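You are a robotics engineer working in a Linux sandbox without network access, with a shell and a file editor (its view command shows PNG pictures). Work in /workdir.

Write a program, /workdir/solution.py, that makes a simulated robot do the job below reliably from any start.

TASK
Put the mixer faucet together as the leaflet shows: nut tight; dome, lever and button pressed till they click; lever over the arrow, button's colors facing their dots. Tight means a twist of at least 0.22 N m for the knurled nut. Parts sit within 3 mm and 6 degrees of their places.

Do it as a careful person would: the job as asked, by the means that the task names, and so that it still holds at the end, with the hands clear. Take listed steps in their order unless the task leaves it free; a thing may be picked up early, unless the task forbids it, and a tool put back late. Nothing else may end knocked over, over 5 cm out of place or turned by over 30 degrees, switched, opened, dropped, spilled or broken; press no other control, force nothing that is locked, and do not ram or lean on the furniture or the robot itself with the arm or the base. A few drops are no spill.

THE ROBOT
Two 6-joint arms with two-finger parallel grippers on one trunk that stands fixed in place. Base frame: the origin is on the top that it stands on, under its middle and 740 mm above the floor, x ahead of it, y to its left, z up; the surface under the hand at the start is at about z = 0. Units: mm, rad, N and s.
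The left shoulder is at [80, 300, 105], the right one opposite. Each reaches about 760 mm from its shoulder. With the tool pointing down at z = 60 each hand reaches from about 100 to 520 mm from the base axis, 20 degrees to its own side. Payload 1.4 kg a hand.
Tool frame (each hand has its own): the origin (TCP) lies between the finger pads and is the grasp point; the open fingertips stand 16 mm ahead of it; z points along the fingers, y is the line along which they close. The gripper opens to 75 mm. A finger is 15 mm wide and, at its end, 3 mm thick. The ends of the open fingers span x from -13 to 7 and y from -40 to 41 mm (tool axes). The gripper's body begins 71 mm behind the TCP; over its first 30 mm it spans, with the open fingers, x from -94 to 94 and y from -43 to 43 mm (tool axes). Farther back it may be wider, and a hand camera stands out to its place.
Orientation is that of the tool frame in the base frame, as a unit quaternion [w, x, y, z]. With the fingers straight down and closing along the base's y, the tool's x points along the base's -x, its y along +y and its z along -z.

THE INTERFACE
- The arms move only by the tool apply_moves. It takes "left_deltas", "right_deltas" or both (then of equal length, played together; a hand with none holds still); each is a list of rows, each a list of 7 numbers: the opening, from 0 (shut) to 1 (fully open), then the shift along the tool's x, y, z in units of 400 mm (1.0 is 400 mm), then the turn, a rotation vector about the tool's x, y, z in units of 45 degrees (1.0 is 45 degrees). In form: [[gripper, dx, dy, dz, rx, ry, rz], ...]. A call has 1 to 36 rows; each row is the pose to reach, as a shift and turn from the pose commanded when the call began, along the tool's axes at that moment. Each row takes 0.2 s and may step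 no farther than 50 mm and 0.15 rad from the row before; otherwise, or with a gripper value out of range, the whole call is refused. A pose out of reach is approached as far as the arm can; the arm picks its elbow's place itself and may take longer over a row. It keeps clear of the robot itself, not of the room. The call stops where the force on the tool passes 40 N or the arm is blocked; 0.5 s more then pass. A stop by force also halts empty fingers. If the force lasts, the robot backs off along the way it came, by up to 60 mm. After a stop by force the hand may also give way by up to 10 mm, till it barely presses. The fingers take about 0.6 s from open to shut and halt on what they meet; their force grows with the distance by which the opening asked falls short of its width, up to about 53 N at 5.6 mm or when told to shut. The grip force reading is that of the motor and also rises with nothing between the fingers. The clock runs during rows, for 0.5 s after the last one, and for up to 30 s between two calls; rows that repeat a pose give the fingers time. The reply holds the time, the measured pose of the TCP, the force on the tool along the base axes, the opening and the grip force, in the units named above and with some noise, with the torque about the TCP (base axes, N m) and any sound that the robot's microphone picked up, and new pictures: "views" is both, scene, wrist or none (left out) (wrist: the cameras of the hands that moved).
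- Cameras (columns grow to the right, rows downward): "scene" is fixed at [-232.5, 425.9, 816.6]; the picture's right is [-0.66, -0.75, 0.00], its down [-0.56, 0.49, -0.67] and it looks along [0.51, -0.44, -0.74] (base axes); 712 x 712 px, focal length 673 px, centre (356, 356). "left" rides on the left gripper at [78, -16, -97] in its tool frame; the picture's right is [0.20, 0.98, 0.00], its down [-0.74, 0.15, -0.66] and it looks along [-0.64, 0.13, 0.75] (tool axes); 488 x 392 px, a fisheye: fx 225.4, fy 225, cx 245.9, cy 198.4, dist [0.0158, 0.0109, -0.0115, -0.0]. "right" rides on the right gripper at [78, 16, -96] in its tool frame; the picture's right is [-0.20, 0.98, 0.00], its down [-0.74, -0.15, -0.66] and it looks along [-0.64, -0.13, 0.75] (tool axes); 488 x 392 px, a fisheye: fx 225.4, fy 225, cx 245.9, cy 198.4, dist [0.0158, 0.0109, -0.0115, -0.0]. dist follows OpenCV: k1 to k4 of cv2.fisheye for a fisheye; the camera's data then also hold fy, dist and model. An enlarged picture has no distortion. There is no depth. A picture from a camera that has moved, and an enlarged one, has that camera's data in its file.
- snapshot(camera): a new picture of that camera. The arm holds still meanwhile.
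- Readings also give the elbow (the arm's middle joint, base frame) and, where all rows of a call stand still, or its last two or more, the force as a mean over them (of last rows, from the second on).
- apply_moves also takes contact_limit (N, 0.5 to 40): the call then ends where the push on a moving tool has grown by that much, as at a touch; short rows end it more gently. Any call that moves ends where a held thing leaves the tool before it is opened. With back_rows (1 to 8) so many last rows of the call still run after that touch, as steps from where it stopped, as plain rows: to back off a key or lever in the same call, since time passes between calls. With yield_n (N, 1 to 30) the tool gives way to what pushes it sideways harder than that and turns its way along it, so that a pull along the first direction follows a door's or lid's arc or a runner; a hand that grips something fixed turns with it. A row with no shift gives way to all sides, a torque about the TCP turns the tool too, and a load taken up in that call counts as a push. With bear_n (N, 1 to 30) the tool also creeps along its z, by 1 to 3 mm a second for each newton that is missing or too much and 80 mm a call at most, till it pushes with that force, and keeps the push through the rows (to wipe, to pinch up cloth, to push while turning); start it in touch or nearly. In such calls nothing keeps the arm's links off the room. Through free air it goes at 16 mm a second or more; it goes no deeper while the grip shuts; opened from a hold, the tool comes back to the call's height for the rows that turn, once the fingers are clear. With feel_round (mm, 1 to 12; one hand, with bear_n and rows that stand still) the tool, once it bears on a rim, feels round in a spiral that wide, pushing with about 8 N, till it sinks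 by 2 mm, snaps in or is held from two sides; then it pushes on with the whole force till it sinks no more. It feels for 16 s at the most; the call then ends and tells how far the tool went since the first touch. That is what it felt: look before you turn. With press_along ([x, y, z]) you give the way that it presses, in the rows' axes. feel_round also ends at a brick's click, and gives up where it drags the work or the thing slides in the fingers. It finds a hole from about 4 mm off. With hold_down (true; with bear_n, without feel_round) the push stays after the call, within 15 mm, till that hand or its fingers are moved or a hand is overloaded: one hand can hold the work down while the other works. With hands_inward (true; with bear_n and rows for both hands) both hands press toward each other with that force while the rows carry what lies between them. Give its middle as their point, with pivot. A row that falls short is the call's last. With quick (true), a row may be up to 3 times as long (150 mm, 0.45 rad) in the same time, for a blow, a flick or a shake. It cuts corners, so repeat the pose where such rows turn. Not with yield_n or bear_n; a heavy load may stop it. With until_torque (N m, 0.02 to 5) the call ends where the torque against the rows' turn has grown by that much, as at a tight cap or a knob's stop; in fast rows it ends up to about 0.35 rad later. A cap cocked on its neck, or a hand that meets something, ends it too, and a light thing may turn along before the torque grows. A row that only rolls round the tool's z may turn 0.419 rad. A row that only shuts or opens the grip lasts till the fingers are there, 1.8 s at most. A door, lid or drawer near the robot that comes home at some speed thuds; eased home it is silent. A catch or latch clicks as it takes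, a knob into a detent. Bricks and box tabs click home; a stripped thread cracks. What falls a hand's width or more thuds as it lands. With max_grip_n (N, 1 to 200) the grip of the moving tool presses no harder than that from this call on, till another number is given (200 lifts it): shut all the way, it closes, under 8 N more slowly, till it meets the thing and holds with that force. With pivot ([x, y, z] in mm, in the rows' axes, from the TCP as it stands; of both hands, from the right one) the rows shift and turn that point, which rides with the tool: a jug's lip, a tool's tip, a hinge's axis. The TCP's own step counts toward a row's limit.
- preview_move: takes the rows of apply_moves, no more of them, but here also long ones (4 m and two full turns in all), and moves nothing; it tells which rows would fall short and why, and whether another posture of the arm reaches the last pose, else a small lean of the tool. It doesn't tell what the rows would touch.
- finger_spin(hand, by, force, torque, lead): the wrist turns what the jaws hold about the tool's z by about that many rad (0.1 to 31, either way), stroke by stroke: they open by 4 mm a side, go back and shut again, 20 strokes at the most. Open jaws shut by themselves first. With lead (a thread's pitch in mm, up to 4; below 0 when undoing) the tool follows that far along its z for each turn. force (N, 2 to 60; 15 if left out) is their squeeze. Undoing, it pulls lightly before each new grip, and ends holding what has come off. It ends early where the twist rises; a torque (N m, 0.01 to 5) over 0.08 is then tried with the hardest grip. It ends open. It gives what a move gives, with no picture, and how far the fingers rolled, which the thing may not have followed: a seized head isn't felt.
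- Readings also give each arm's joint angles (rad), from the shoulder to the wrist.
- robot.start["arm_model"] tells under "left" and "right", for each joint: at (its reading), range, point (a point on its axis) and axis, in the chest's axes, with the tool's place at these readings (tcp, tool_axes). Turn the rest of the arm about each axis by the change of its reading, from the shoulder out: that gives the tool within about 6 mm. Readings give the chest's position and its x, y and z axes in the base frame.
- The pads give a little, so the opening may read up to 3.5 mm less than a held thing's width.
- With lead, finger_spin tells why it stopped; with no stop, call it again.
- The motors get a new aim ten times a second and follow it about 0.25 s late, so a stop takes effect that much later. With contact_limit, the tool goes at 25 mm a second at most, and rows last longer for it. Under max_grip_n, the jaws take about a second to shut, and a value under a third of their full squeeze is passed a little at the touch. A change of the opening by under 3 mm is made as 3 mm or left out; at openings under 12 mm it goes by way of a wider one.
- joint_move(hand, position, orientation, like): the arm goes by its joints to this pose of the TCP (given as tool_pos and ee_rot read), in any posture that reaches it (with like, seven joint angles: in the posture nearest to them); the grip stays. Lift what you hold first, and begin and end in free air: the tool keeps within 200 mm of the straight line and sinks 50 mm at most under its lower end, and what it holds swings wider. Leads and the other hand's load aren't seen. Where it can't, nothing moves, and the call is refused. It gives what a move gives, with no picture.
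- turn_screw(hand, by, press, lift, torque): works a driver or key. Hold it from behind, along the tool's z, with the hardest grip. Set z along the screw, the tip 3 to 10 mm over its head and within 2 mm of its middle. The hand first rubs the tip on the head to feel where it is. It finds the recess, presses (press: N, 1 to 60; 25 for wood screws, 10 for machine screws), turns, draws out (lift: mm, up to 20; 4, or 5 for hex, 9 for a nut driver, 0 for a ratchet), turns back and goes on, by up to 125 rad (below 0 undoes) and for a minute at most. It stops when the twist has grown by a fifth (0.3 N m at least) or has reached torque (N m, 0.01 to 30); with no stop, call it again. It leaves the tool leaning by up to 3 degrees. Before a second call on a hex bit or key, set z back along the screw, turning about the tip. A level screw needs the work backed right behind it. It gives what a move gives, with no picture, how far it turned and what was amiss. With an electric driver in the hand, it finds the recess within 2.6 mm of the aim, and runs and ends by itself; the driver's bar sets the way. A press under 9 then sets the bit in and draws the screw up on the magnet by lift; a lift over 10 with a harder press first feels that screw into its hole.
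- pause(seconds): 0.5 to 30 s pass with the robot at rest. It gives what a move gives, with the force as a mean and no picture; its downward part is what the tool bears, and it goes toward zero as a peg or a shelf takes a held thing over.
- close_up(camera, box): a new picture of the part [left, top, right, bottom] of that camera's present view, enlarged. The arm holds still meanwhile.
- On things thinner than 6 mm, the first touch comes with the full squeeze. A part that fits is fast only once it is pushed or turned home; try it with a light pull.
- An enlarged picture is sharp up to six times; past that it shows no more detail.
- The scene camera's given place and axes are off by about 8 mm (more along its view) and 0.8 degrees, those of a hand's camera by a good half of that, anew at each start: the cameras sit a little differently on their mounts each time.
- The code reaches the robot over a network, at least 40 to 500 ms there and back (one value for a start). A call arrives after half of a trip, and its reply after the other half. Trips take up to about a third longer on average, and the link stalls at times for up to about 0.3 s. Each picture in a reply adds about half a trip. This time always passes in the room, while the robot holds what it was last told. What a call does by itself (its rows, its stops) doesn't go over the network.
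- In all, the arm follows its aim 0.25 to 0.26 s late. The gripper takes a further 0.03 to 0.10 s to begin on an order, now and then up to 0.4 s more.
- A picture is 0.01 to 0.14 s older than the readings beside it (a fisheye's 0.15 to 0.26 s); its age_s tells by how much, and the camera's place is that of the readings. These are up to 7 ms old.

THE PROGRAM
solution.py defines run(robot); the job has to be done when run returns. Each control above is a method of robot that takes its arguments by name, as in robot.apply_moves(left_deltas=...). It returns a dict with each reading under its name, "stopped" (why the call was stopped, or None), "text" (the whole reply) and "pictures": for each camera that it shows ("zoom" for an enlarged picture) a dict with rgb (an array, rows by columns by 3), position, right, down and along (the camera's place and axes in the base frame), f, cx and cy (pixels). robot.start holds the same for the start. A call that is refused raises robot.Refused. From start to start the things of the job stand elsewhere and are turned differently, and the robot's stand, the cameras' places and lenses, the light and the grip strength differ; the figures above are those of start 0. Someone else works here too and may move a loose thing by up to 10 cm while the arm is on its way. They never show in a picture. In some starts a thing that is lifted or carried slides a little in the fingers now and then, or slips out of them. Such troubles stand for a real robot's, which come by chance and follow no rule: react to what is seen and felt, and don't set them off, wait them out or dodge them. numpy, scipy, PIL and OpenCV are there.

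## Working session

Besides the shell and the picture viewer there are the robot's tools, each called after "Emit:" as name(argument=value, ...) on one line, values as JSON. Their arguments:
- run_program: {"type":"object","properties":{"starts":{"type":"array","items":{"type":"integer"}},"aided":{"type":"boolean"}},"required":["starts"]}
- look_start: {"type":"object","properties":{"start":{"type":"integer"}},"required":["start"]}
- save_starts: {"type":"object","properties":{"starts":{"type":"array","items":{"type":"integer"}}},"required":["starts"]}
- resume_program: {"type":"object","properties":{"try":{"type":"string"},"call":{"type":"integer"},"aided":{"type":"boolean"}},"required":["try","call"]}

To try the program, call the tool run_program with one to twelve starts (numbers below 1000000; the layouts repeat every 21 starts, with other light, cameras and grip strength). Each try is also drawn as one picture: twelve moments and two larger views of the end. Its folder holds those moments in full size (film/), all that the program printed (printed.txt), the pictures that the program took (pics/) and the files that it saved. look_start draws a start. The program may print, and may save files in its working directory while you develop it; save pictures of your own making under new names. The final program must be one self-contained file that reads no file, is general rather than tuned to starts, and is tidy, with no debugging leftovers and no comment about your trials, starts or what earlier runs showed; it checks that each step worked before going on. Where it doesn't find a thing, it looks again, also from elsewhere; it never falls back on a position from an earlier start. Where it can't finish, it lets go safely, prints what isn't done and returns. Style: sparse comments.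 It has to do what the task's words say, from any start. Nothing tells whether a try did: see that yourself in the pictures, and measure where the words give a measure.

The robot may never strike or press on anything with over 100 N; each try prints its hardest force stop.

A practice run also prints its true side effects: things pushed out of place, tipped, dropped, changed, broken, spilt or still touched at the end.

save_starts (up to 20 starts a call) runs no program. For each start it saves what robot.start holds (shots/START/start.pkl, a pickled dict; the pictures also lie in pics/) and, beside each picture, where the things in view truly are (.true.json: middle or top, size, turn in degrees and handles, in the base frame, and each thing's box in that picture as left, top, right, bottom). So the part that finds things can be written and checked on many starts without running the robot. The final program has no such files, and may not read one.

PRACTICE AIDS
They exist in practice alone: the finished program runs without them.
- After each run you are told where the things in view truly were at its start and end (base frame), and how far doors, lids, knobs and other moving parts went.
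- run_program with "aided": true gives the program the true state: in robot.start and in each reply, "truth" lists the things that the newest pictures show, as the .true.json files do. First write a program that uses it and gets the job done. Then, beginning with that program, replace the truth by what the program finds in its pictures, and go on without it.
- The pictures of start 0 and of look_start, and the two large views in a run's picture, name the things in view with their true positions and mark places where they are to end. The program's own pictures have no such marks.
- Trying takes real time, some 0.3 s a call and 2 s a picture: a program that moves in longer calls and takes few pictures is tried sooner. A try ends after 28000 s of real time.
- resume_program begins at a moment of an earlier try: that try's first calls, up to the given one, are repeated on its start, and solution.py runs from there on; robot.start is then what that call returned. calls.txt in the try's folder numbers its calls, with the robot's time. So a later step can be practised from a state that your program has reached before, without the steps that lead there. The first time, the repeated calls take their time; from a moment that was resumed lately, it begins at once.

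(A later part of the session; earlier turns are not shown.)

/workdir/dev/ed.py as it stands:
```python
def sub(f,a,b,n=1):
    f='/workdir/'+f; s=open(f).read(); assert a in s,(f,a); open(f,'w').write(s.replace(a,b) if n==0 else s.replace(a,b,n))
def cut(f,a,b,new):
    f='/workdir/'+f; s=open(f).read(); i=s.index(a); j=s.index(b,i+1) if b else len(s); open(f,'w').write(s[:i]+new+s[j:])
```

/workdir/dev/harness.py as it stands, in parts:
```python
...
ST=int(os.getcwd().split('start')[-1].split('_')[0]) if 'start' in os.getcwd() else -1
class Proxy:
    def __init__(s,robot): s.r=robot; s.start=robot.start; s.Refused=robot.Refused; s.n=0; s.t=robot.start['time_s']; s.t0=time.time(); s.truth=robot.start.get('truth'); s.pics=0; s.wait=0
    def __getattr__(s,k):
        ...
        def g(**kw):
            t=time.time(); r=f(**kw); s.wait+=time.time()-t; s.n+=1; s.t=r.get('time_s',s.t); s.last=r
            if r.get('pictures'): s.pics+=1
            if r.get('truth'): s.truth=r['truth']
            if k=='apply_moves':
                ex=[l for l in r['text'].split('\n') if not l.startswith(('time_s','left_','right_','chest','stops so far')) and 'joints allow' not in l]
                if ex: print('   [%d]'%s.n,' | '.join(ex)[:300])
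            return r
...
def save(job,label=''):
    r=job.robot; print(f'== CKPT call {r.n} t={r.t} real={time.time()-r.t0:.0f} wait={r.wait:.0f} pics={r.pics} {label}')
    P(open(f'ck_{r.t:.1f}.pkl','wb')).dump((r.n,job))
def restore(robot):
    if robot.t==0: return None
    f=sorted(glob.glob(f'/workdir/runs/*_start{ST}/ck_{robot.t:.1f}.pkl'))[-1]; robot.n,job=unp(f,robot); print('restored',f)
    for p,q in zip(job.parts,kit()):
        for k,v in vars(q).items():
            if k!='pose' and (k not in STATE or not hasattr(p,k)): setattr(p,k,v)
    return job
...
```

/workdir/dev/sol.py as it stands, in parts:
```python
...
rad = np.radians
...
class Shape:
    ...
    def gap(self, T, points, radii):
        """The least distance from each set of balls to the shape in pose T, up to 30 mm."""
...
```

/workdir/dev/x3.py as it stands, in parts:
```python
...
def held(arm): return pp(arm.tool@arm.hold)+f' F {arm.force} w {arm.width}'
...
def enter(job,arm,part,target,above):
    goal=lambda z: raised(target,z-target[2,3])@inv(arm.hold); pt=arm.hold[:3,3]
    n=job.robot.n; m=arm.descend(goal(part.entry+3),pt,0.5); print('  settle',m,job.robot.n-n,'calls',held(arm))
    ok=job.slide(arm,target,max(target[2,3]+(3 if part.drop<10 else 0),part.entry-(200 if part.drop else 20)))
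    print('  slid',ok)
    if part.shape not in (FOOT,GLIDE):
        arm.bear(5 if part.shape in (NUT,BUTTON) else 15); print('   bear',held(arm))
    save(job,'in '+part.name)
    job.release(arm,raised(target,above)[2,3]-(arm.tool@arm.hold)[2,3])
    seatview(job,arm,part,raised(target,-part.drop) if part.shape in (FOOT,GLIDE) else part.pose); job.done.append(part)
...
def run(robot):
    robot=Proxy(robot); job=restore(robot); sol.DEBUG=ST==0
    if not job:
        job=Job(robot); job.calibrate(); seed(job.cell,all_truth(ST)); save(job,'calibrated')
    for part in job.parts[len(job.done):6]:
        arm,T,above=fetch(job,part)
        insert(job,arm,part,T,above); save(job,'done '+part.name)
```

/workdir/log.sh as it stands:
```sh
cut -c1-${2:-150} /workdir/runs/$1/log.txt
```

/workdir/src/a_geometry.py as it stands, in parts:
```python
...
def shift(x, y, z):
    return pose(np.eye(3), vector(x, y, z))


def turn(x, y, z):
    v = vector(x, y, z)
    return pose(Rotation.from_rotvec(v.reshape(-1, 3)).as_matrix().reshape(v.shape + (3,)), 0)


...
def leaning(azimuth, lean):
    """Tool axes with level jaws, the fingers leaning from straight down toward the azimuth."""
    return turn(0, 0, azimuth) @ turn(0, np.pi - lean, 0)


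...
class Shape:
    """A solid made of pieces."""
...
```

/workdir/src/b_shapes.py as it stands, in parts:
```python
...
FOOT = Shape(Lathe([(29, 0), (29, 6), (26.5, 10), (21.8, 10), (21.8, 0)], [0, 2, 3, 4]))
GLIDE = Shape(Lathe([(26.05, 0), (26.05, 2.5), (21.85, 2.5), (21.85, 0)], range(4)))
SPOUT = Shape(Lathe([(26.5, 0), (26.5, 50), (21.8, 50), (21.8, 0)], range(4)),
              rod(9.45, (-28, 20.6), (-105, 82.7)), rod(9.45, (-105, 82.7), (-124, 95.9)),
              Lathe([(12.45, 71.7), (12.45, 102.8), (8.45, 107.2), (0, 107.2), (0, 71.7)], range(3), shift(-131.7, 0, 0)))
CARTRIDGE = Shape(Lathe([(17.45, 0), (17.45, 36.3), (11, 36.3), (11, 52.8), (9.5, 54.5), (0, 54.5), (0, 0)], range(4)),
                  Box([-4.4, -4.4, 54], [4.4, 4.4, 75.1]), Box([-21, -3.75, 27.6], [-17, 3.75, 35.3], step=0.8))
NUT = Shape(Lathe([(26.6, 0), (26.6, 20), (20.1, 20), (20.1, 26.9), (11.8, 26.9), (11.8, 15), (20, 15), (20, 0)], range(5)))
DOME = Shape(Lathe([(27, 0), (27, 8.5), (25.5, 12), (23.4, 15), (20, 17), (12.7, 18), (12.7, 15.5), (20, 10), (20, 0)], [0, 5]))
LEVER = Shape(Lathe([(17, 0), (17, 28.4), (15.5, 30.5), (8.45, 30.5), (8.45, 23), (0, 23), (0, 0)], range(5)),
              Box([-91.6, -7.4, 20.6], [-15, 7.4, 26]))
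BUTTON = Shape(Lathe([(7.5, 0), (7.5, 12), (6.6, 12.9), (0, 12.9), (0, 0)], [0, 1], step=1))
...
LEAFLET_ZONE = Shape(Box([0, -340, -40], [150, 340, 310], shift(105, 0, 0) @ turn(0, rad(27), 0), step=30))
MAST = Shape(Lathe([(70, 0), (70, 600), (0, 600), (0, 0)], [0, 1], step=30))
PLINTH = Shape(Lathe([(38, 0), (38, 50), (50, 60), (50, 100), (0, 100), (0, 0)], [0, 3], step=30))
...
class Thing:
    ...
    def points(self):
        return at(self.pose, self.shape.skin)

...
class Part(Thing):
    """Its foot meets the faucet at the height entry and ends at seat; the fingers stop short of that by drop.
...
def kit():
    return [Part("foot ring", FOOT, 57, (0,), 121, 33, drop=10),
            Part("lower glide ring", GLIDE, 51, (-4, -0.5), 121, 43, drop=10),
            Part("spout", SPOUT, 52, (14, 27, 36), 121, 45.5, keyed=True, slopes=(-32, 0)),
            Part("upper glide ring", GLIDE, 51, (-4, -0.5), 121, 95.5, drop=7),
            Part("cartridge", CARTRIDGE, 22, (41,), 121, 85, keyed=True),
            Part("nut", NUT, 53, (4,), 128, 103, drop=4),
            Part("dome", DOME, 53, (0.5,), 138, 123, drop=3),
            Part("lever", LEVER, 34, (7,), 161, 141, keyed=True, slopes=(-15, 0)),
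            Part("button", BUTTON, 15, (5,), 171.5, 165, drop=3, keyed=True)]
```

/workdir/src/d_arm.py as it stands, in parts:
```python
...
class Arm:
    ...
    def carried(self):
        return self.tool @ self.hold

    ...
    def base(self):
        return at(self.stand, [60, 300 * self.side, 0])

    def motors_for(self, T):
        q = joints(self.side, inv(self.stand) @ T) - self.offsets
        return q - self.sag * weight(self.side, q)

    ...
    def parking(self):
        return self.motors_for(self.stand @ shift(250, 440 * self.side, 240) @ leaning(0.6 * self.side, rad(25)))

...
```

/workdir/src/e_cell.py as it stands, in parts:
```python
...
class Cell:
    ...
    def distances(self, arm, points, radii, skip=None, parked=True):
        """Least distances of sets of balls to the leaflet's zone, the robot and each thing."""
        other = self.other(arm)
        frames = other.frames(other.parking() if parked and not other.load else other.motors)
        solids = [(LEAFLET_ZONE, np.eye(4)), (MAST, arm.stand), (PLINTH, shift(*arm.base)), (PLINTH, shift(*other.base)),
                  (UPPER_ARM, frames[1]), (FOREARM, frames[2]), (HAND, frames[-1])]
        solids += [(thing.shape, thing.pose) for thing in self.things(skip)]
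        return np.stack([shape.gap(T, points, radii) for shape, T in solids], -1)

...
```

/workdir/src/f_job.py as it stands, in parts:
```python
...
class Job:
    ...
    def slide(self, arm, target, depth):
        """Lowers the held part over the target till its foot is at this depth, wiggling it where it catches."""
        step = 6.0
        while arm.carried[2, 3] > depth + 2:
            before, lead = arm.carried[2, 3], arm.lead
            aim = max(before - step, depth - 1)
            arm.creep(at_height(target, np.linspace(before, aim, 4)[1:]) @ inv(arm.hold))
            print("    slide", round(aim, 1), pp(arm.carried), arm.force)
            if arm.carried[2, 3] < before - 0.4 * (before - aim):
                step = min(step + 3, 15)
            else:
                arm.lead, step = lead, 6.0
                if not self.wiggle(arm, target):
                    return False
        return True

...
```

Emit:
resume_program(try="015_start0", call=99, aided=true)

```text
start 0: the program ran to its end; ended at 351 s after 74 calls; force stops 0; side effects: faucet glide0 is still touched; picture: runs/019_start0/film.png
truly, at the start (base frame, mm): foot ring middle [277.0, 218.0, 10.0], turned -98.0 degrees; glide ring middle [275.0, 394.0, 15.0], turned -94.0 degrees; glide ring middle [269.0, 307.0, 15.0], turned -94.0 degrees; swivel spout middle [354.0, 316.0, 57.0], turned 176.0 degrees; valve cartridge middle [352.0, -236.0, 42.0], turned -66.0 degrees; knurled nut middle [370.0, -310.0, 18.0], turned -92.0 degrees; dome cover middle [367.0, -398.0, 13.0], turned -92.0 degrees; faucet lever middle [253.0, -414.0, 11.0], turned 70.0 degrees; hot and cold button middle [299.0, -345.0, 11.0], turned -63.0 degrees; parts tray middle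 [311.0, 304.0, 37.0], turned -94.0 degrees; parts tray middle [328.0, -309.0, 11.0], turned -92.0 degrees; faucet block middle [315.0, -13.0, 61.0], turned -90.0 degrees; leaflet middle [572.0, -23.0, 133.0], turned -80.0 degrees
truly, at the end (base frame, mm): foot ring middle [315.0, -13.0, 39.0], turned -105.0 degrees; glide ring middle [315.0, -15.0, 132.0], turned -87.0 degrees; glide ring middle [269.0, 307.0, 15.0], turned -94.0 degrees; swivel spout middle [354.0, 316.0, 57.0], turned 176.0 degrees; valve cartridge middle [352.0, -236.0, 42.0], turned -66.0 degrees; knurled nut middle [370.0, -310.0, 18.0], turned -92.0 degrees; dome cover middle [367.0, -398.0, 13.0], turned -92.0 degrees; faucet lever middle [253.0, -414.0, 11.0], turned 70.0 degrees; hot and cold button middle [299.0, -345.0, 11.0], turned -63.0 degrees; faucet block middle [315.0, -13.0, 61.0], turned -90.0 degrees; leaflet middle [572.0, -23.0, 133.0], turned -80.0 degrees; parts tray middle [328.0, -309.0, 11.0], turned -92.0 degrees; parts tray middle [311.0, 304.0, 37.0], turned -94.0 degrees
```

Emit:
resume_program(try="015_start0", call=136, aided=true)

```text
start 0: the program ran to its end; ended at 553 s after 106 calls; force stops 0; side effects: faucet spout is still touched; picture: runs/020_start0/film.png
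truly, at the start (base frame, mm): foot ring middle [277.0, 218.0, 10.0], turned -98.0 degrees; glide ring middle [275.0, 394.0, 15.0], turned -94.0 degrees; glide ring middle [269.0, 307.0, 15.0], turned -94.0 degrees; swivel spout middle [354.0, 316.0, 57.0], turned 176.0 degrees; valve cartridge middle [352.0, -236.0, 42.0], turned -66.0 degrees; knurled nut middle [370.0, -310.0, 18.0], turned -92.0 degrees; dome cover middle [367.0, -398.0, 13.0], turned -92.0 degrees; faucet lever middle [253.0, -414.0, 11.0], turned 70.0 degrees; hot and cold button middle [299.0, -345.0, 11.0], turned -63.0 degrees; parts tray middle [311.0, 304.0, 37.0], turned -94.0 degrees; parts tray middle [328.0, -309.0, 11.0], turned -92.0 degrees; faucet block middle [315.0, -13.0, 61.0], turned -90.0 degrees; leaflet middle [572.0, -23.0, 133.0], turned -80.0 degrees
truly, at the end (base frame, mm): foot ring middle [315.0, -13.0, 39.0], turned -105.0 degrees; glide ring middle [315.0, -13.0, 46.0], turned -98.0 degrees; glide ring middle [269.0, 307.0, 15.0], turned -94.0 degrees; swivel spout middle [262.0, 30.0, 185.0], turned -131.0 degrees; valve cartridge middle [352.0, -236.0, 42.0], turned -66.0 degrees; knurled nut middle [370.0, -310.0, 18.0], turned -92.0 degrees; dome cover middle [367.0, -398.0, 13.0], turned -92.0 degrees; faucet lever middle [253.0, -414.0, 11.0], turned 70.0 degrees; hot and cold button middle [299.0, -345.0, 11.0], turned -63.0 degrees; faucet block middle [315.0, -13.0, 61.0], turned -90.0 degrees; leaflet middle [572.0, -23.0, 133.0], turned -80.0 degrees; parts tray middle [328.0, -309.0, 11.0], turned -92.0 degrees; parts tray middle [311.0, 304.0, 37.0], turned -94.0 degrees
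```

```bash
cd /workdir; ./log.sh 019_start0 200; ./log.sh 020_start0 200
```

```text
restored /workdir/runs/015_start0/ck_198.6.pkl
--- lower glide ring (3, 0)
  settle [  2.88   0.74 123.62] yaw -0.0 tilt 0.4 F [-0.9 -0.2  0.7] w 49.2
    slide 117.6 [  3.06  -1.59 121.03] yaw -0.1 tilt 0.5 [0.1 0.1 3.3]
    slide 112.0 [  3.97  -0.92 121.03] yaw 0.0 tilt 1.5 [-0.3  0.4  5.7]
    wiggle 4 [  3.38  -1.13 120.76] yaw 0.3 tilt 0.8 [0.4 0.2 3.9]
    wiggle 6 [  2.14  -0.18 120.48] yaw 0.2 tilt 0.9 [0.4 0.3 4.1]
    wiggle 8 [ -1.22   2.93 105.12] yaw 0.0 tilt 2.0 [ 0.3 -1.1 -0.2]
    slide 99.1 [-0.29  0.69 92.38] yaw 0.1 tilt 1.0 [ 0.4 -0.2  0.6]
    slide 89 [ 0.9   1.34 88.43] yaw 0.0 tilt 0.8 [-0.3 -0.6  1. ]
  slid True [ 0.9   1.34 88.43] yaw 0.0 tilt 0.8 F [-0.3 -0.6  1. ] w 49.2 29.0 s
  up [  3.45  -0.48 131.16] yaw -0.1 tilt 0.4 F [-0.3  1.5 -0.3] w 49.2
  hand #0 lower glide ring: [  2.27  -0.09 131.96] yaw -0.8 tilt 0.2 score 0.70
   moved [-1.18  0.38  0.81] [ 0.17  0.21 -0.66]
--- lower glide ring (0, 3)
  settle [ -0.3    2.86 122.12] yaw 0.0 tilt 0.2 F [ 0.6 -0.3  1.1] w 49.2
    slide 116.1 [ -0.96   1.84 120.32] yaw -0.2 tilt 0.4 [ 0.9 -1.2  2.6]
    wiggle 4 [ -2.58   3.05 115.79] yaw -0.0 tilt 0.5 [ 0.9 -0.9 -0.4]
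    slide 109.8 [ -0.76   1.53 111.73] yaw -0.1 tilt 0.5 [ 1.  -1.3  0.6]
    slide 102.7 [ -1.51   2.67 105.24] yaw -0.0 tilt 0.2 [ 1.  -1.3  1.1]
    slide 93.2 [-0.75  3.08 95.2 ] yaw -0.2 tilt 0.5 [ 0.6 -1.5  1.2]
    slide 89 [-0.16  3.72 89.89] yaw -0.0 tilt 0.1 [-0.2  0.1  0.7]
  slid True [-0.16  3.72 89.89] yaw -0.0 tilt 0.1 F [-0.2  0.1  0.7] w 49.2 14.8 s
  up [ -1.16   2.58 127.06] yaw 0.0 tilt 0.9 F [-0.7  0.9 -1.8] w 49.2
  hand #1 lower glide ring: [  0.19   1.87 127.32] yaw -0.7 tilt 0.9 score 0.73
   moved [ 1.35 -0.71  0.28] [ 0.13 -0.33 -0.73]
--- lower glide ring (-3, 0)
  settle [ -3.39  -0.28 124.34] yaw 0.1 tilt 0.3 F [ 1.  -1.9  0.9] w 49.2
    slide 118.3 [ -3.66  -0.02 120.55] yaw -0.1 tilt 0.2 [ 0.3 -1.2  2.6]
    slide 111.5 [ -2.28   0.53 113.59] yaw 0.2 tilt 0.7 [0.5 0.5 0.6]
    slide 101.6 [ -2.42   0.42 105.61] yaw -0.1 tilt 0.7 [0.6 0.2 1. ]
    slide 90.6 [-2.17  0.17 90.8 ] yaw -0.0 tilt 0.3 [0.9 0.4 1. ]
  slid True [-2.17  0.17 90.8 ] yaw -0.0 tilt 0.3 F [0.9 0.4 1. ] w 49.2 5.6 s
  up [ -4.97   2.31 122.74] yaw -0.2 tilt 1.8 F [-0.6 -0.5 -1.6] w 49.2
  hand #2 lower glide ring: [ -4.26   1.96 123.21] yaw -0.9 tilt 1.7 score 0.72
   moved [ 0.7  -0.34  0.49] [ 0.1  -0.21 -0.65]
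--- lower glide ring (0, -3)
  settle [ -0.56  -1.82 122.2 ] yaw 0.1 tilt 0.6 F [-0.2 -0.3  0.7] w 49.2
    slide 116.2 [  0.2   -3.31 120.54] yaw 0.0 tilt 0.3 [0.2 0.  4.5]
    wiggle 4 [ -0.2   -3.46 120.46] yaw -0.4 tilt 0.4 [-0.4  0.9  2.6]
    wiggle 6 [ -0.95  -2.34 120.45] yaw -0.2 tilt 0.2 [ 0.1 -0.2  2.4]
    wiggle 8 [ -1.15  -1.77 120.13] yaw -0.2 tilt 0.2 [ 0.1 -0.4  4. ]
    wiggle 10 [ -0.87  -2.16 119.91] yaw -0.4 tilt 0.5 [ 0.4 -0.3  4.3]
    wiggle 12 [ -2.14   0.85 105.88] yaw -0.3 tilt 2.8 [ 2.3 -1.2  0.9]
    slide 99.9 [-1.07 -0.37 94.7 ] yaw -0.0 tilt 1.2 [ 1.2 -0.4 -0.3]
    slide 89 [-0.95 -0.44 88.76] yaw 0.0 tilt 0.7 [ 0.5 -0.8  1. ]
  slid True [-0.95 -0.44 88.76] yaw 0.0 tilt 0.7 F [ 0.5 -0.8  1. ] w 49.2 43.2 s
  up [  0.88  -6.15 134.87] yaw -0.2 tilt 1.1 F [ 0.   2.  -0.5] w 49.2
  hand #3 lower glide ring: [  1.17  -6.24 135.34] yaw -0.8 tilt 1.0 score 0.68
   moved [ 0.3  -0.09  0.47] [-0.02  0.2  -0.63]
--- lower glide ring (0, 0)
  settle [ -0.31  -0.19 123.93] yaw -0.1 tilt 0.1 F [ 0.6 -2.   0.7] w 49.2
    slide 117.9 [  0.03   0.49 119.05] yaw -0.1 tilt 0.1 [-0.1 -2.1  1.8]
    slide 110.0 [ -0.78   0.1  110.35] yaw -0.2 tilt 0.3 [ 1.3 -0.6  0.4]
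    slide 98.4 [ -0.81   0.38 102.68] yaw 0.0 tilt 0.4 [ 0.8 -1.   0.6]
    slide 89 [-0.81  0.6  90.6 ] yaw -0.0 tilt 0.3 [ 0.2  0.2 -0.2]
  slid True [-0.81  0.6  90.6 ] yaw -0.0 tilt 0.3 F [ 0.2  0.2 -0.2] w 49.2 5.5 s
  up [  1.22   0.23 129.5 ] yaw 0.1 tilt 0.5 F [-0.4  1.  -1.9] w 49.2
  hand #4 lower glide ring: [  1.36   0.26 130.07] yaw -0.5 tilt 0.7 score 0.72
   moved [0.13 0.04 0.57] [ 0.17 -0.04 -0.59]
restored /workdir/runs/015_start0/ck_256.6.pkl
--- spout (3, 0)
  settle [  3.22   0.49 123.41] yaw -30.0 tilt 0.1 F [-0.3  1.  -3.2] w 52.3
    slide 117.4 [  2.51   0.68 119.49] yaw -30.0 tilt 0.4 [ 0.2 -0.9 -2.2]
    slide 110.5 [  1.44   0.7  105.54] yaw -30.1 tilt 0.8 [ 1.3 -0.6 -2.4]
    slide 93.5 [ 2.57  1.27 88.95] yaw -30.0 tilt 0.7 [ 0.7 -2.  -1.6]
    slide 73.9 [ 1.19  0.67 74.84] yaw -30.1 tilt 0.2 [ 0.5 -0.5 -1.8]
    slide 59.8 [ 1.73  0.88 59.99] yaw -30.1 tilt 0.4 [ 0.5 -0.8 -1.7]
    slide 45.0 [ 2.17  1.19 52.71] yaw -30.0 tilt 0.4 [ 0.5 -0.3 -2. ]
    slide 43 [ 1.77  1.04 47.01] yaw -30.0 tilt 0.2 [-0.9  1.5  2.9]
    slide 43 [ 2.19  1.33 46.72] yaw -30.1 tilt 0.3 [-2.4  0.4  4. ]
    wiggle 4 [ 1.84  1.43 46.5 ] yaw -30.5 tilt 0.3 [-1.2  0.2  5.5]
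    wiggle 6 [ 1.77  1.63 46.49] yaw -31.0 tilt 0.6 [-2.9  2.3  4.7]
    wiggle 8 [ 1.9   1.31 46.19] yaw -31.3 tilt 0.7 [-2.7  2.   5.2]
    wiggle 10 [ 4.29  1.02 45.49] yaw -30.8 tilt 0.7 [-1.3  2.1  3.6]
    wiggle 12 [ 4.09  0.4  45.2 ] yaw -31.0 tilt 0.4 [-1.5  3.4  2.9]
    wiggle 9 [ 3.62  0.49 44.69] yaw -31.0 tilt 0.6 [-1.4  2.3  5.8]
  slid False [ 3.62  0.49 44.69] yaw -31.0 tilt 0.6 F [-1.4  2.3  5.8] w 50.9 58.2 s
  up [  7.99  -4.11 129.02] yaw -30.4 tilt 0.8 F [-1.9  2.  -3.1] w 50.9
  hand #0 spout: [  5.48  -3.58 130.26] yaw -31.2 tilt 0.6 score 0.69
   moved [-2.42 -0.82  1.27] [-0.47  0.64 -0.8 ]
--- spout (0, 3)
  settle [  0.61   3.66 123.36] yaw -29.9 tilt 0.3 F [ 0.5 -1.4 -1.5] w 50.9
    slide 117.4 [  0.46   2.49 119.54] yaw -30.0 tilt 0.3 [ 1.7 -1.3 -2.4]
    slide 110.5 [  0.41   2.47 118.36] yaw -30.0 tilt 1.0 [ 0.6 -0.5  1.8]
    wiggle 4 [ -1.56   3.37 118.74] yaw -30.7 tilt 0.4 [-1.8  1.1 -2. ]
    wiggle 6 [ -1.28   3.64 118.74] yaw -30.7 tilt 0.2 [ 0.   0.1 -1.1]
    wiggle 8 [  2.56   0.45 112.5 ] yaw -30.8 tilt 0.3 [ 0.4  0.8 -4. ]
    slide 106.5 [  2.41   0.1  107.4 ] yaw -30.4 tilt 0.6 [ 2.1 -2.  -2.1]
    slide 98.4 [  2.46   0.19 100.91] yaw -30.1 tilt 1.0 [ 1.7 -1.9 -0.5]
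    slide 88.9 [ 2.96  0.25 89.  ] yaw -29.7 tilt 1.1 [ 2.5 -2.7 -1.3]
    slide 74.0 [ 3.08  0.34 82.84] yaw -29.8 tilt 1.6 [ 3.3 -3.8  2.7]
    slide 67.8 [ 2.86 -0.2  81.86] yaw -30.1 tilt 2.1 [ 2.4 -2.8  7.4]
    wiggle 4 [ 1.95  1.63 72.37] yaw -30.1 tilt 0.2 [ 2.6 -4.6 -0.9]
    slide 66.4 [ 2.64  0.9  63.09] yaw -30.0 tilt 0.4 [ 3.1 -3.  -2.3]
    slide 54.1 [ 2.53  0.54 54.83] yaw -30.0 tilt 1.0 [ 3.4 -3.6 -1.6]
    slide 43 [ 2.68  0.59 47.26] yaw -29.9 tilt 1.2 [ 2.5 -3.4 -0.6]
    slide 43 [ 2.63  0.16 45.96] yaw -30.0 tilt 1.3 [ 3.6 -3.8  0.5]
    wiggle 4 [ 2.42  0.86 45.57] yaw -30.2 tilt 1.3 [ 2.7 -4.5  0.8]
    wiggle 6 [ 1.45  1.03 45.19] yaw -30.6 tilt 1.6 [ 2.3 -1.5  0.4]
    wiggle 8 [ 1.71  1.3  45.21] yaw -30.6 tilt 1.9 [ 2.5 -2.4  1.4]
    wiggle 10 [ 1.35  1.11 45.05] yaw -30.6 tilt 2.3 [ 3.  -2.4  0.2]
    wiggle 12 [ 1.52  1.52 45.08] yaw -31.0 tilt 2.5 [ 3.5 -2.7  0.1]
    wiggle 9 [ 1.49  1.98 44.39] yaw -30.5 tilt 2.7 [ 3.1 -3.5  0.8]
  slid False [ 1.49  1.98 44.39] yaw -30.5 tilt 2.7 F [ 3.1 -3.5  0.8] w 51.1 93.4 s
  up [-10.85  16.28 126.71] yaw -30.1 tilt 3.5 F [-0.9  1.9 -4.1] w 50.9
  hand #1 spout: [-13.6   16.65 128.92] yaw -30.0 tilt 5.1 score 0.73
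   moved [-2.68 -1.01  2.09] [-0.76  1.78  0.03]
--- spout (-3, 0)
  settle [ -2.57   0.   119.05] yaw -30.0 tilt 0.2 F [ 0.3 -1.3 -1.9] w 50.9
    slide 113.0 [ -2.65  -0.12 118.68] yaw -29.8 tilt 0.7 [ 0.2 -1.9  0.9]
    wiggle 4 [ -3.7    1.69 118.48] yaw -30.2 tilt 0.4 [ 0.2 -0.3  0.1]
    wiggle 6 [ -4.54   1.69 118.47] yaw -30.4 tilt 0.3 [-1.6  0.5 -1.6]
    wiggle 8 [  2.03   0.05 111.34] yaw -29.8 tilt 0.9 [ 1.1  1.5 -3.8]
    slide 105.3 [  2.17   0.27 105.68] yaw -29.4 tilt 1.1 [ 2.5 -0.8 -1.1]
    slide 96.7 [ 1.58 -0.31 98.17] yaw -29.6 tilt 1.2 [ 2.8 -1.4 -1.8]
    slide 86.2 [ 1.27 -0.45 91.17] yaw -29.5 tilt 1.2 [ 2.6 -1.2 -1.9]
    slide 76.2 [ 1.05 -0.54 79.37] yaw -29.7 tilt 1.2 [ 3.3 -1.7 -1. ]
    slide 64.4 [ 0.97 -0.76 67.08] yaw -30.0 tilt 1.3 [ 3.5 -1.  -1.2]
    slide 52.1 [ 0.43 -0.46 55.88] yaw -29.9 tilt 0.9 [ 4.   0.3 -0.3]
    slide 43 [ 0.62 -0.7  46.22] yaw -29.7 tilt 1.3 [ 3.6 -0.4  0.8]
    slide 43 [ 0.37 -0.68 44.7 ] yaw -29.8 tilt 1.1 [4.3 0.8 1.1]
  slid True [ 0.37 -0.68 44.7 ] yaw -29.8 tilt 1.1 F [4.3 0.8 1.1] w 50.9 36.0 s
  up [-18.56   0.86 123.13] yaw -31.3 tilt 4.1 F [ 0.  -0.2 -2.1] w 50.9
  hand #2 spout: [-20.82   1.24 125.26] yaw -32.2 tilt 4.7 score 0.72
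   moved [-2.27 -0.85  1.97] [-0.28  0.56 -0.92]
--- spout (0, -3)
  settle [  0.23  -1.97 120.25] yaw -29.9 tilt 0.1 F [ 0.7 -1.2 -2.2] w 50.9
    slide 114.2 [  0.93  -2.7  118.75] yaw -29.8 tilt 0.6 [ 0.5 -2.2  0.4]
    wiggle 4 [ -0.72   0.55 118.08] yaw -30.2 tilt 0.6 [-0.1 -0.1 -2.8]
    wiggle 6 [ -0.59  -1.18 118.14] yaw -30.4 tilt 0.7 [ 0.7  0.  -1. ]
    wiggle 8 [ -1.23  -1.37 118.24] yaw -30.7 tilt 0.5 [-0.7  1.3 -3.5]
    wiggle 10 [  1.67  -0.1  113.32] yaw -29.9 tilt 1.2 [ 0.3  2.2 -4.5]
    slide 107.3 [  2.43   0.01 107.34] yaw -29.9 tilt 0.9 [ 1.4 -1.8 -1.8]
    slide 98.3 [  2.07  -0.5  100.57] yaw -29.9 tilt 1.0 [ 1.4 -1.3 -1.7]
    slide 88.6 [ 1.69 -0.58 89.66] yaw -29.9 tilt 0.9 [ 1.9 -1.9 -1.2]
    slide 74.7 [ 1.61 -1.13 81.34] yaw -29.7 tilt 0.8 [1.8 0.  0.1]
    slide 66.3 [ 1.6  -0.89 71.63] yaw -29.8 tilt 0.6 [ 0.7  1.5 -0.3]
    slide 56.6 [ 1.06 -0.72 52.82] yaw -29.9 tilt 0.5 [ 0.7  0.1 -0.9]
    slide 43 [ 0.94 -1.31 45.54] yaw -29.7 tilt 0.1 [2.4 2.2 2.3]
  slid True [ 0.94 -1.31 45.54] yaw -29.7 tilt 0.1 F [2.4 2.2 2.3] w 50.9 42.4 s
  up [ -6.2  -12.46 126.89] yaw -30.9 tilt 1.9 F [-1.2  1.8 -4. ] w 50.9
  hand #3 spout: [ -8.34 -12.05 128.77] yaw -32.9 tilt 2.1 score 0.73
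   moved [-2.06 -0.8   1.83] [-0.15  0.12 -2.05]
--- spout (0, 0)
  settle [ -0.19   1.08 122.21] yaw -29.8 tilt 0.3 F [ 0.5 -2.2 -2.1] w 50.9
    slide 116.2 [  0.86   0.83 118.6 ] yaw -29.7 tilt 0.3 [ 0.7 -1.5 -1.1]
    slide 109.6 [ -0.02   0.31 117.81] yaw -30.2 tilt 0.8 [ 0.2 -0.9  1.4]
    wiggle 4 [  2.09   0.8  112.78] yaw -30.2 tilt 0.4 [ 0.8 -0.8 -3.1]
    slide 106.8 [  1.99   0.78 105.56] yaw -30.3 tilt 0.5 [ 1.4 -2.8 -1.4]
    slide 96.6 [ 2.28  0.68 97.58] yaw -30.0 tilt 0.6 [ 2.  -1.6 -1.7]
    slide 85.6 [ 2.03 -0.03 88.57] yaw -29.8 tilt 0.6 [ 1.2 -2.2 -0.9]
    slide 73.6 [ 2.2  -0.07 75.97] yaw -29.8 tilt 0.8 [ 1.9 -1.5 -0.7]
    slide 61.0 [ 2.1  -0.35 69.28] yaw -29.8 tilt 1.0 [ 2.  -0.7  1.1]
    slide 54.3 [ 1.39 -0.35 52.2 ] yaw -30.0 tilt 0.9 [ 1.3  0.4 -2.8]
    slide 43 [ 1.11 -0.28 45.29] yaw -29.9 tilt 0.5 [ 1.9 -1.4  1.5]
  slid True [ 1.11 -0.28 45.29] yaw -29.9 tilt 0.5 F [ 1.9 -1.4  1.5] w 50.9 20.4 s
  up [ -7.32   4.84 125.97] yaw -30.2 tilt 2.4 F [-3.1  2.9 -5.1] w 50.9
  hand #4 spout: [ -9.91   5.64 127.9 ] yaw -30.3 tilt 3.6 score 0.74
   moved [-2.72 -0.6   1.82] [-0.26  1.22 -0.14]
```

```bash
cd /workdir/dev; python3 - <<'EOF'
from ed import *
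sub('src/b_shapes.py','MAST = Shape(','''WALL = -555.0
MAST = Shape(''')
sub('src/d_arm.py','''        return self.motors_for(self.stand @ shift(250, 440 * self.side, 240) @ leaning(0.6 * self.side, rad(25)))''',
'''        azimuth = max(0.6 * self.side, np.arcsin(np.clip((WALL + 135 - self.base[1]) / 230, -1, 0.3)))
        return self.motors_for(shift(*self.base) @ turn(0, 0, azimuth) @ shift(230, 0, 240) @ leaning(0, rad(25)))''')
sub('src/e_cell.py','''        return np.stack([shape.gap(T, points, radii) for shape, T in solids], -1)''',
'''        return np.stack([shape.gap(T, points, radii) for shape, T in solids] + [(points[..., 1] - radii - WALL).min(-1)], -1)''')
sub('src/e_cell.py',"to the leaflet's zone, the robot and each thing.","to the leaflet's zone, the robot, each thing and the wall.")
cut('src/b_shapes.py','    return [Part("foot ring"',None,'''    return [Part("foot ring", FOOT, 57, (0,), 121, 33, drop=12),
            Part("lower glide ring", GLIDE, 51, (-4, -0.5), 121, 44.5, drop=12),
            Part("spout", SPOUT, 52, (14, 27, 36), 121, 48, keyed=True, slopes=(-32, 0)),
            Part("upper glide ring", GLIDE, 51, (-4, -0.5), 121, 99, drop=8),
            Part("cartridge", CARTRIDGE, 22, (41,), 121, 85, keyed=True),
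            Part("nut", NUT, 53, (4,), 128, 103),
            Part("dome", DOME, 53, (0.5,), 138, 123),
            Part("lever", LEVER, 34, (7,), 161, 141, keyed=True, slopes=(-15, 0)),
            Part("button", BUTTON, 15, (5,), 171.5, 165, drop=3, keyed=True)]


''')
sub('src/f_job.py','''            else:
                arm.lead, step = lead, 6.0
''','''            elif arm.carried[2, 3] < depth + 4:
                break
            else:
                arm.lead, step = lead, 6.0
''')
cut('dev/x3.py','    ok=job.slide','    save(job,\'in ','''    ok=job.slide(arm,target,target[2,3]+(6 if part.shape is NUT else 0))
    print('  slid',ok,held(arm))
''')
sub('dev/x3.py',"sol.DEBUG=ST==0","sol.DEBUG=0")
sub('dev/harness.py',"    f=sorted(glob.glob(f'/workdir/runs/*_start{ST}/ck_{robot.t:.1f}.pkl'))[-1];","    f=sorted(glob.glob(f'/workdir/runs/*_start{ST}/ck_{robot.t:.1f}.pkl'))[-1];")
sub('dev/harness.py',"s.n+=1; s.t=r.get('time_s',s.t); s.last=r","s.n+=1; s.t=r.get('time_s',s.t); s.last=r; s.nt=s.n if 'time_s' in r else s.nt")
sub('dev/harness.py',"s.pics=0;","s.pics=0; s.nt=0;")
sub('dev/harness.py',"== CKPT call {r.n}","== CKPT call {r.nt}")
sub('dev/harness.py',"            if k=='apply_moves':","            if k in ('apply_moves','finger_spin','pause'):")
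EOF
python3 build.py; echo "import sys; sys.path.insert(0,'/workdir/dev'); from x3 import run" > ../solution.py; python3 p1.py 4 1 2>&1 | cut -c1-200
```

```text
start 4
  foot ring          | l cost 2.6 lean 29 h 3 az 107->-35 at [ 0.  0. 45.] yaw 45 (0.4s)
  lower glide ring   | l cost 1.2 lean 29 h -1 az 28->-45 at [ 0.  0. 56.] yaw -75 (1.0s)
  spout              | l cost 1.2 lean 29 h 17 az -72->20 at [ 0.  0. 48.] yaw 0 (1.6s)
  upper glide ring   | l cost 0.9 lean 22 h -2 az -2->-45 at [  0.   0. 107.] yaw -45 (1.1s)
  cartridge          | l cost 2.0 lean 29 h 44 az -76->-20 at [ 0.  0. 85.] yaw 0 (0.4s)
  nut                | r cost 1.0 lean 29 h 7 az 3->45 at [  0.   0. 103.] yaw 45 (0.3s)
  dome               | r cost 1.3 lean 29 h 3 az 43->55 at [  0.   0. 123.] yaw 15 (0.3s)
  lever              | l cost 1.1 lean 29 h 10 az -35->-0 at [  0.   0. 141.] yaw 0 (0.2s)
  button             | r cost 4.5 lean 15 h 7 az 128->0 at [ -20. -210.    4.] yaw 20 (2.7s) | l cost 2.6 lean 29 h 8 az -30->-50 at [  0.   0. 168.] yaw 0 (0.4s)
start 1
  foot ring          | r cost 2.0 lean 43 h 4 az 41->70 at [ 0.  0. 45.] yaw 30 (0.9s)
  lower glide ring   | l cost 1.2 lean 29 h -1 az 31->-60 at [ 0.  0. 56.] yaw -90 (1.1s)
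  spout              | l cost 1.5 lean 29 h 17 az -119->-30 at [ 0.  0. 48.] yaw 0 (1.5s)
  upper glide ring   | l cost 1.0 lean 29 h -1 az 1->-60 at [  0.   0. 107.] yaw -60 (1.1s)
  cartridge          | r cost 5.5 lean -13 h 42 az -75->160 at [ 0.  0. 85.] yaw 0 (0.3s)
  nut                | r cost 0.9 lean 22 h 6 az -5->30 at [  0.   0. 103.] yaw 60 (0.3s)
  dome               | r cost 1.2 lean 22 h 3 az -40->35 at [  0.   0. 123.] yaw 75 (0.3s)
  lever              | r cost 3.0 lean 15 h 9 az -5->-151 at [-140. -315.    4.] yaw 0 (1.3s) | r cost 1.0 lean 29 h 10 az -0->-0 at [  0.   0. 141.] yaw 0 (0.1s)
  button             | r cost 6.2 lean 15 h 7 az -159->60 at [  0.   0. 168.] yaw 0 (0.2s)
```

Emit:
run_program(starts=[0,1,4], aided=true)

```text
start 0: the program ran to its end; ended at 421 s after 256 calls; force stops 0; side effects: none; picture: runs/021_start0/film.png
truly, at the start (base frame, mm): foot ring middle [277.0, 218.0, 10.0], turned -98.0 degrees; glide ring middle [275.0, 394.0, 15.0], turned -94.0 degrees; glide ring middle [269.0, 307.0, 15.0], turned -94.0 degrees; swivel spout middle [354.0, 316.0, 57.0], turned 176.0 degrees; valve cartridge middle [352.0, -236.0, 42.0], turned -66.0 degrees; knurled nut middle [370.0, -310.0, 18.0], turned -92.0 degrees; dome cover middle [367.0, -398.0, 13.0], turned -92.0 degrees; faucet lever middle [253.0, -414.0, 11.0], turned 70.0 degrees; hot and cold button middle [299.0, -345.0, 11.0], turned -63.0 degrees; parts tray middle [311.0, 304.0, 37.0], turned -94.0 degrees; parts tray middle [328.0, -309.0, 11.0], turned -92.0 degrees; faucet block middle [315.0, -13.0, 61.0], turned -90.0 degrees; leaflet middle [572.0, -23.0, 133.0], turned -80.0 degrees
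truly, at the end (base frame, mm): foot ring middle [316.0, -13.0, 38.0], turned -105.0 degrees; glide ring middle [315.0, -14.0, 46.0], turned -105.0 degrees; glide ring middle [315.0, -13.0, 101.0], turned -165.0 degrees; swivel spout middle [260.0, 12.0, 100.0], turned -114.0 degrees; valve cartridge middle [313.0, -13.0, 123.0], turned -90.0 degrees; knurled nut middle [315.0, -13.0, 123.0], turned -45.0 degrees; dome cover middle [367.0, -398.0, 13.0], turned -92.0 degrees; faucet lever middle [253.0, -414.0, 11.0], turned 70.0 degrees; hot and cold button middle [299.0, -345.0, 11.0], turned -63.0 degrees; faucet block middle [315.0, -13.0, 61.0], turned -90.0 degrees; parts tray middle [311.0, 304.0, 37.0], turned -94.0 degrees; leaflet middle [572.0, -23.0, 133.0], turned -80.0 degrees; parts tray middle [328.0, -309.0, 11.0], turned -92.0 degrees

start 1: the program crashed; ended at 282 s after 128 calls; force stops 0; side effects: faucet spout is still touched; picture: runs/021_start1/film.png
truly, at the start (base frame, mm): foot ring middle [276.0, 94.0, 10.0], turned -89.0 degrees; glide ring middle [273.0, 270.0, 15.0], turned -89.0 degrees; glide ring middle [275.0, 182.0, 15.0], turned -89.0 degrees; swivel spout middle [359.0, 200.0, 57.0], turned -179.0 degrees; valve cartridge middle [332.0, -302.0, 42.0], turned 35.0 degrees; knurled nut middle [375.0, -382.0, 18.0], turned -65.0 degrees; dome cover middle [362.0, -486.0, 13.0], turned -90.0 degrees; faucet lever middle [243.0, -450.0, 17.0], turned 55.0 degrees; hot and cold button middle [247.0, -522.0, 11.0], turned 51.0 degrees; parts tray middle [317.0, 183.0, 37.0], turned -89.0 degrees; parts tray middle [320.0, -398.0, 11.0], turned -90.0 degrees; leaflet middle [572.0, -195.0, 133.0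], turned -85.0 degrees; faucet block middle [315.0, -113.0, 61.0], turned -90.0 degrees
truly, at the end (base frame, mm): foot ring middle [315.0, -113.0, 39.0], turned -135.0 degrees; glide ring middle [315.0, -113.0, 46.0], turned 180.0 degrees; glide ring middle [275.0, 182.0, 15.0], turned -89.0 degrees; swivel spout middle [254.0, -107.0, 170.0], turned -91.0 degrees; valve cartridge middle [332.0, -302.0, 42.0], turned 35.0 degrees; knurled nut middle [375.0, -382.0, 18.0], turned -65.0 degrees; dome cover middle [362.0, -486.0, 13.0], turned -90.0 degrees; faucet lever middle [243.0, -450.0, 17.0], turned 55.0 degrees; hot and cold button middle [247.0, -522.0, 11.0], turned 51.0 degrees; faucet block middle [315.0, -113.0, 61.0], turned -90.0 degrees; parts tray middle [320.0, -398.0, 11.0], turned -90.0 degrees; leaflet middle [572.0, -195.0, 133.0], turned -85.0 degrees; parts tray middle [317.0, 183.0, 37.0], turned -89.0 degrees
Traceback (most recent call last):
  File "/workdir/dev/x3.py", line 45, in run
    insert(job,arm,part,T,above); save(job,'done '+part.name)
    ~~~~~~^^^^^^^^^^^^^^^^^^^^^^
  File "/workdir/dev/x3.py", line 13, in insert
    enter(job,arm,part,target,above)
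    ~~~~~^^^^^^^^^^^^^^^^^^^^^^^^^^^
  File "/workdir/dev/x3.py", line 16, in enter
    n=job.robot.n; m=arm.descend(goal(part.entry+3),pt,0.5); print('  settle',m,job.robot.n-n,'calls',held(arm))
                     ~~~~~~~~~~~^^^^^^^^^^^^^^^^^^^^^^^^^^^
  File "/workdir/dev/sol.py", line 775, in descend
    self.creep(raised(T, max(0.55 * miss[2] - (tolerance if centred else 0.2), min(miss[2] - 0.2, 0))))
    ~~~~~~~~~~^^^^^^^^^^^^^^^^^^^^^^^^^^^^^^^^^^^^^^^^^^^^^^^^^^^^^^^^^^^^^^^^^^^^^^^^^^^^^^^^^^^^^^^^^
  File "/workdir/dev/sol.py", line 760, in creep
    if self.trace(T):
       ~~~~~~~~~~^^^
  File "/workdir/dev/sol.py", line 752, in trace
    raise Trouble(f"out of the {self.name} arm's reach")
sol.Trouble: out of the left arm's reach

start 4: the program ran to its end; ended at 404 s after 244 calls; force stops 0; side effects: none; picture: runs/021_start4/film.png
truly, at the start (base frame, mm): foot ring middle [177.0, 396.0, 6.0], turned 97.0 degrees; glide ring middle [294.0, 435.0, 15.0], turned -92.0 degrees; glide ring middle [292.0, 347.0, 15.0], turned -92.0 degrees; swivel spout middle [376.0, 360.0, 57.0], turned 178.0 degrees; valve cartridge middle [333.0, -116.0, 42.0], turned -146.0 degrees; knurled nut middle [363.0, -198.0, 18.0], turned -87.0 degrees; dome cover middle [368.0, -286.0, 13.0], turned -87.0 degrees; faucet lever middle [235.0, -137.0, 12.0], turned -125.0 degrees; hot and cold button middle [111.0, -180.0, 7.0], turned 58.0 degrees; parts tray middle [334.0, 346.0, 37.0], turned -92.0 degrees; parts tray middle [321.0, -201.0, 11.0], turned -87.0 degrees; leaflet middle [542.0, 150.0, 133.0], turned -90.0 degrees; faucet block middle [315.0, 87.0, 61.0], turned -90.0 degrees
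truly, at the end (base frame, mm): foot ring middle [315.0, 87.0, 38.0], turned -60.0 degrees; glide ring middle [315.0, 87.0, 46.0], turned -149.0 degrees; glide ring middle [315.0, 86.0, 101.0], turned -120.0 degrees; swivel spout middle [255.0, 87.0, 100.0], turned -90.0 degrees; valve cartridge middle [313.0, 87.0, 123.0], turned -90.0 degrees; knurled nut middle [315.0, 87.0, 123.0], turned -30.0 degrees; dome cover middle [368.0, -286.0, 13.0], turned -87.0 degrees; faucet lever middle [235.0, -137.0, 12.0], turned -125.0 degrees; hot and cold button middle [111.0, -180.0, 7.0], turned 58.0 degrees; faucet block middle [315.0, 87.0, 61.0], turned -90.0 degrees; parts tray middle [334.0, 346.0, 37.0], turned -92.0 degrees; leaflet middle [542.0, 150.0, 133.0], turned -90.0 degrees; parts tray middle [321.0, -201.0, 11.0], turned -87.0 degrees
```

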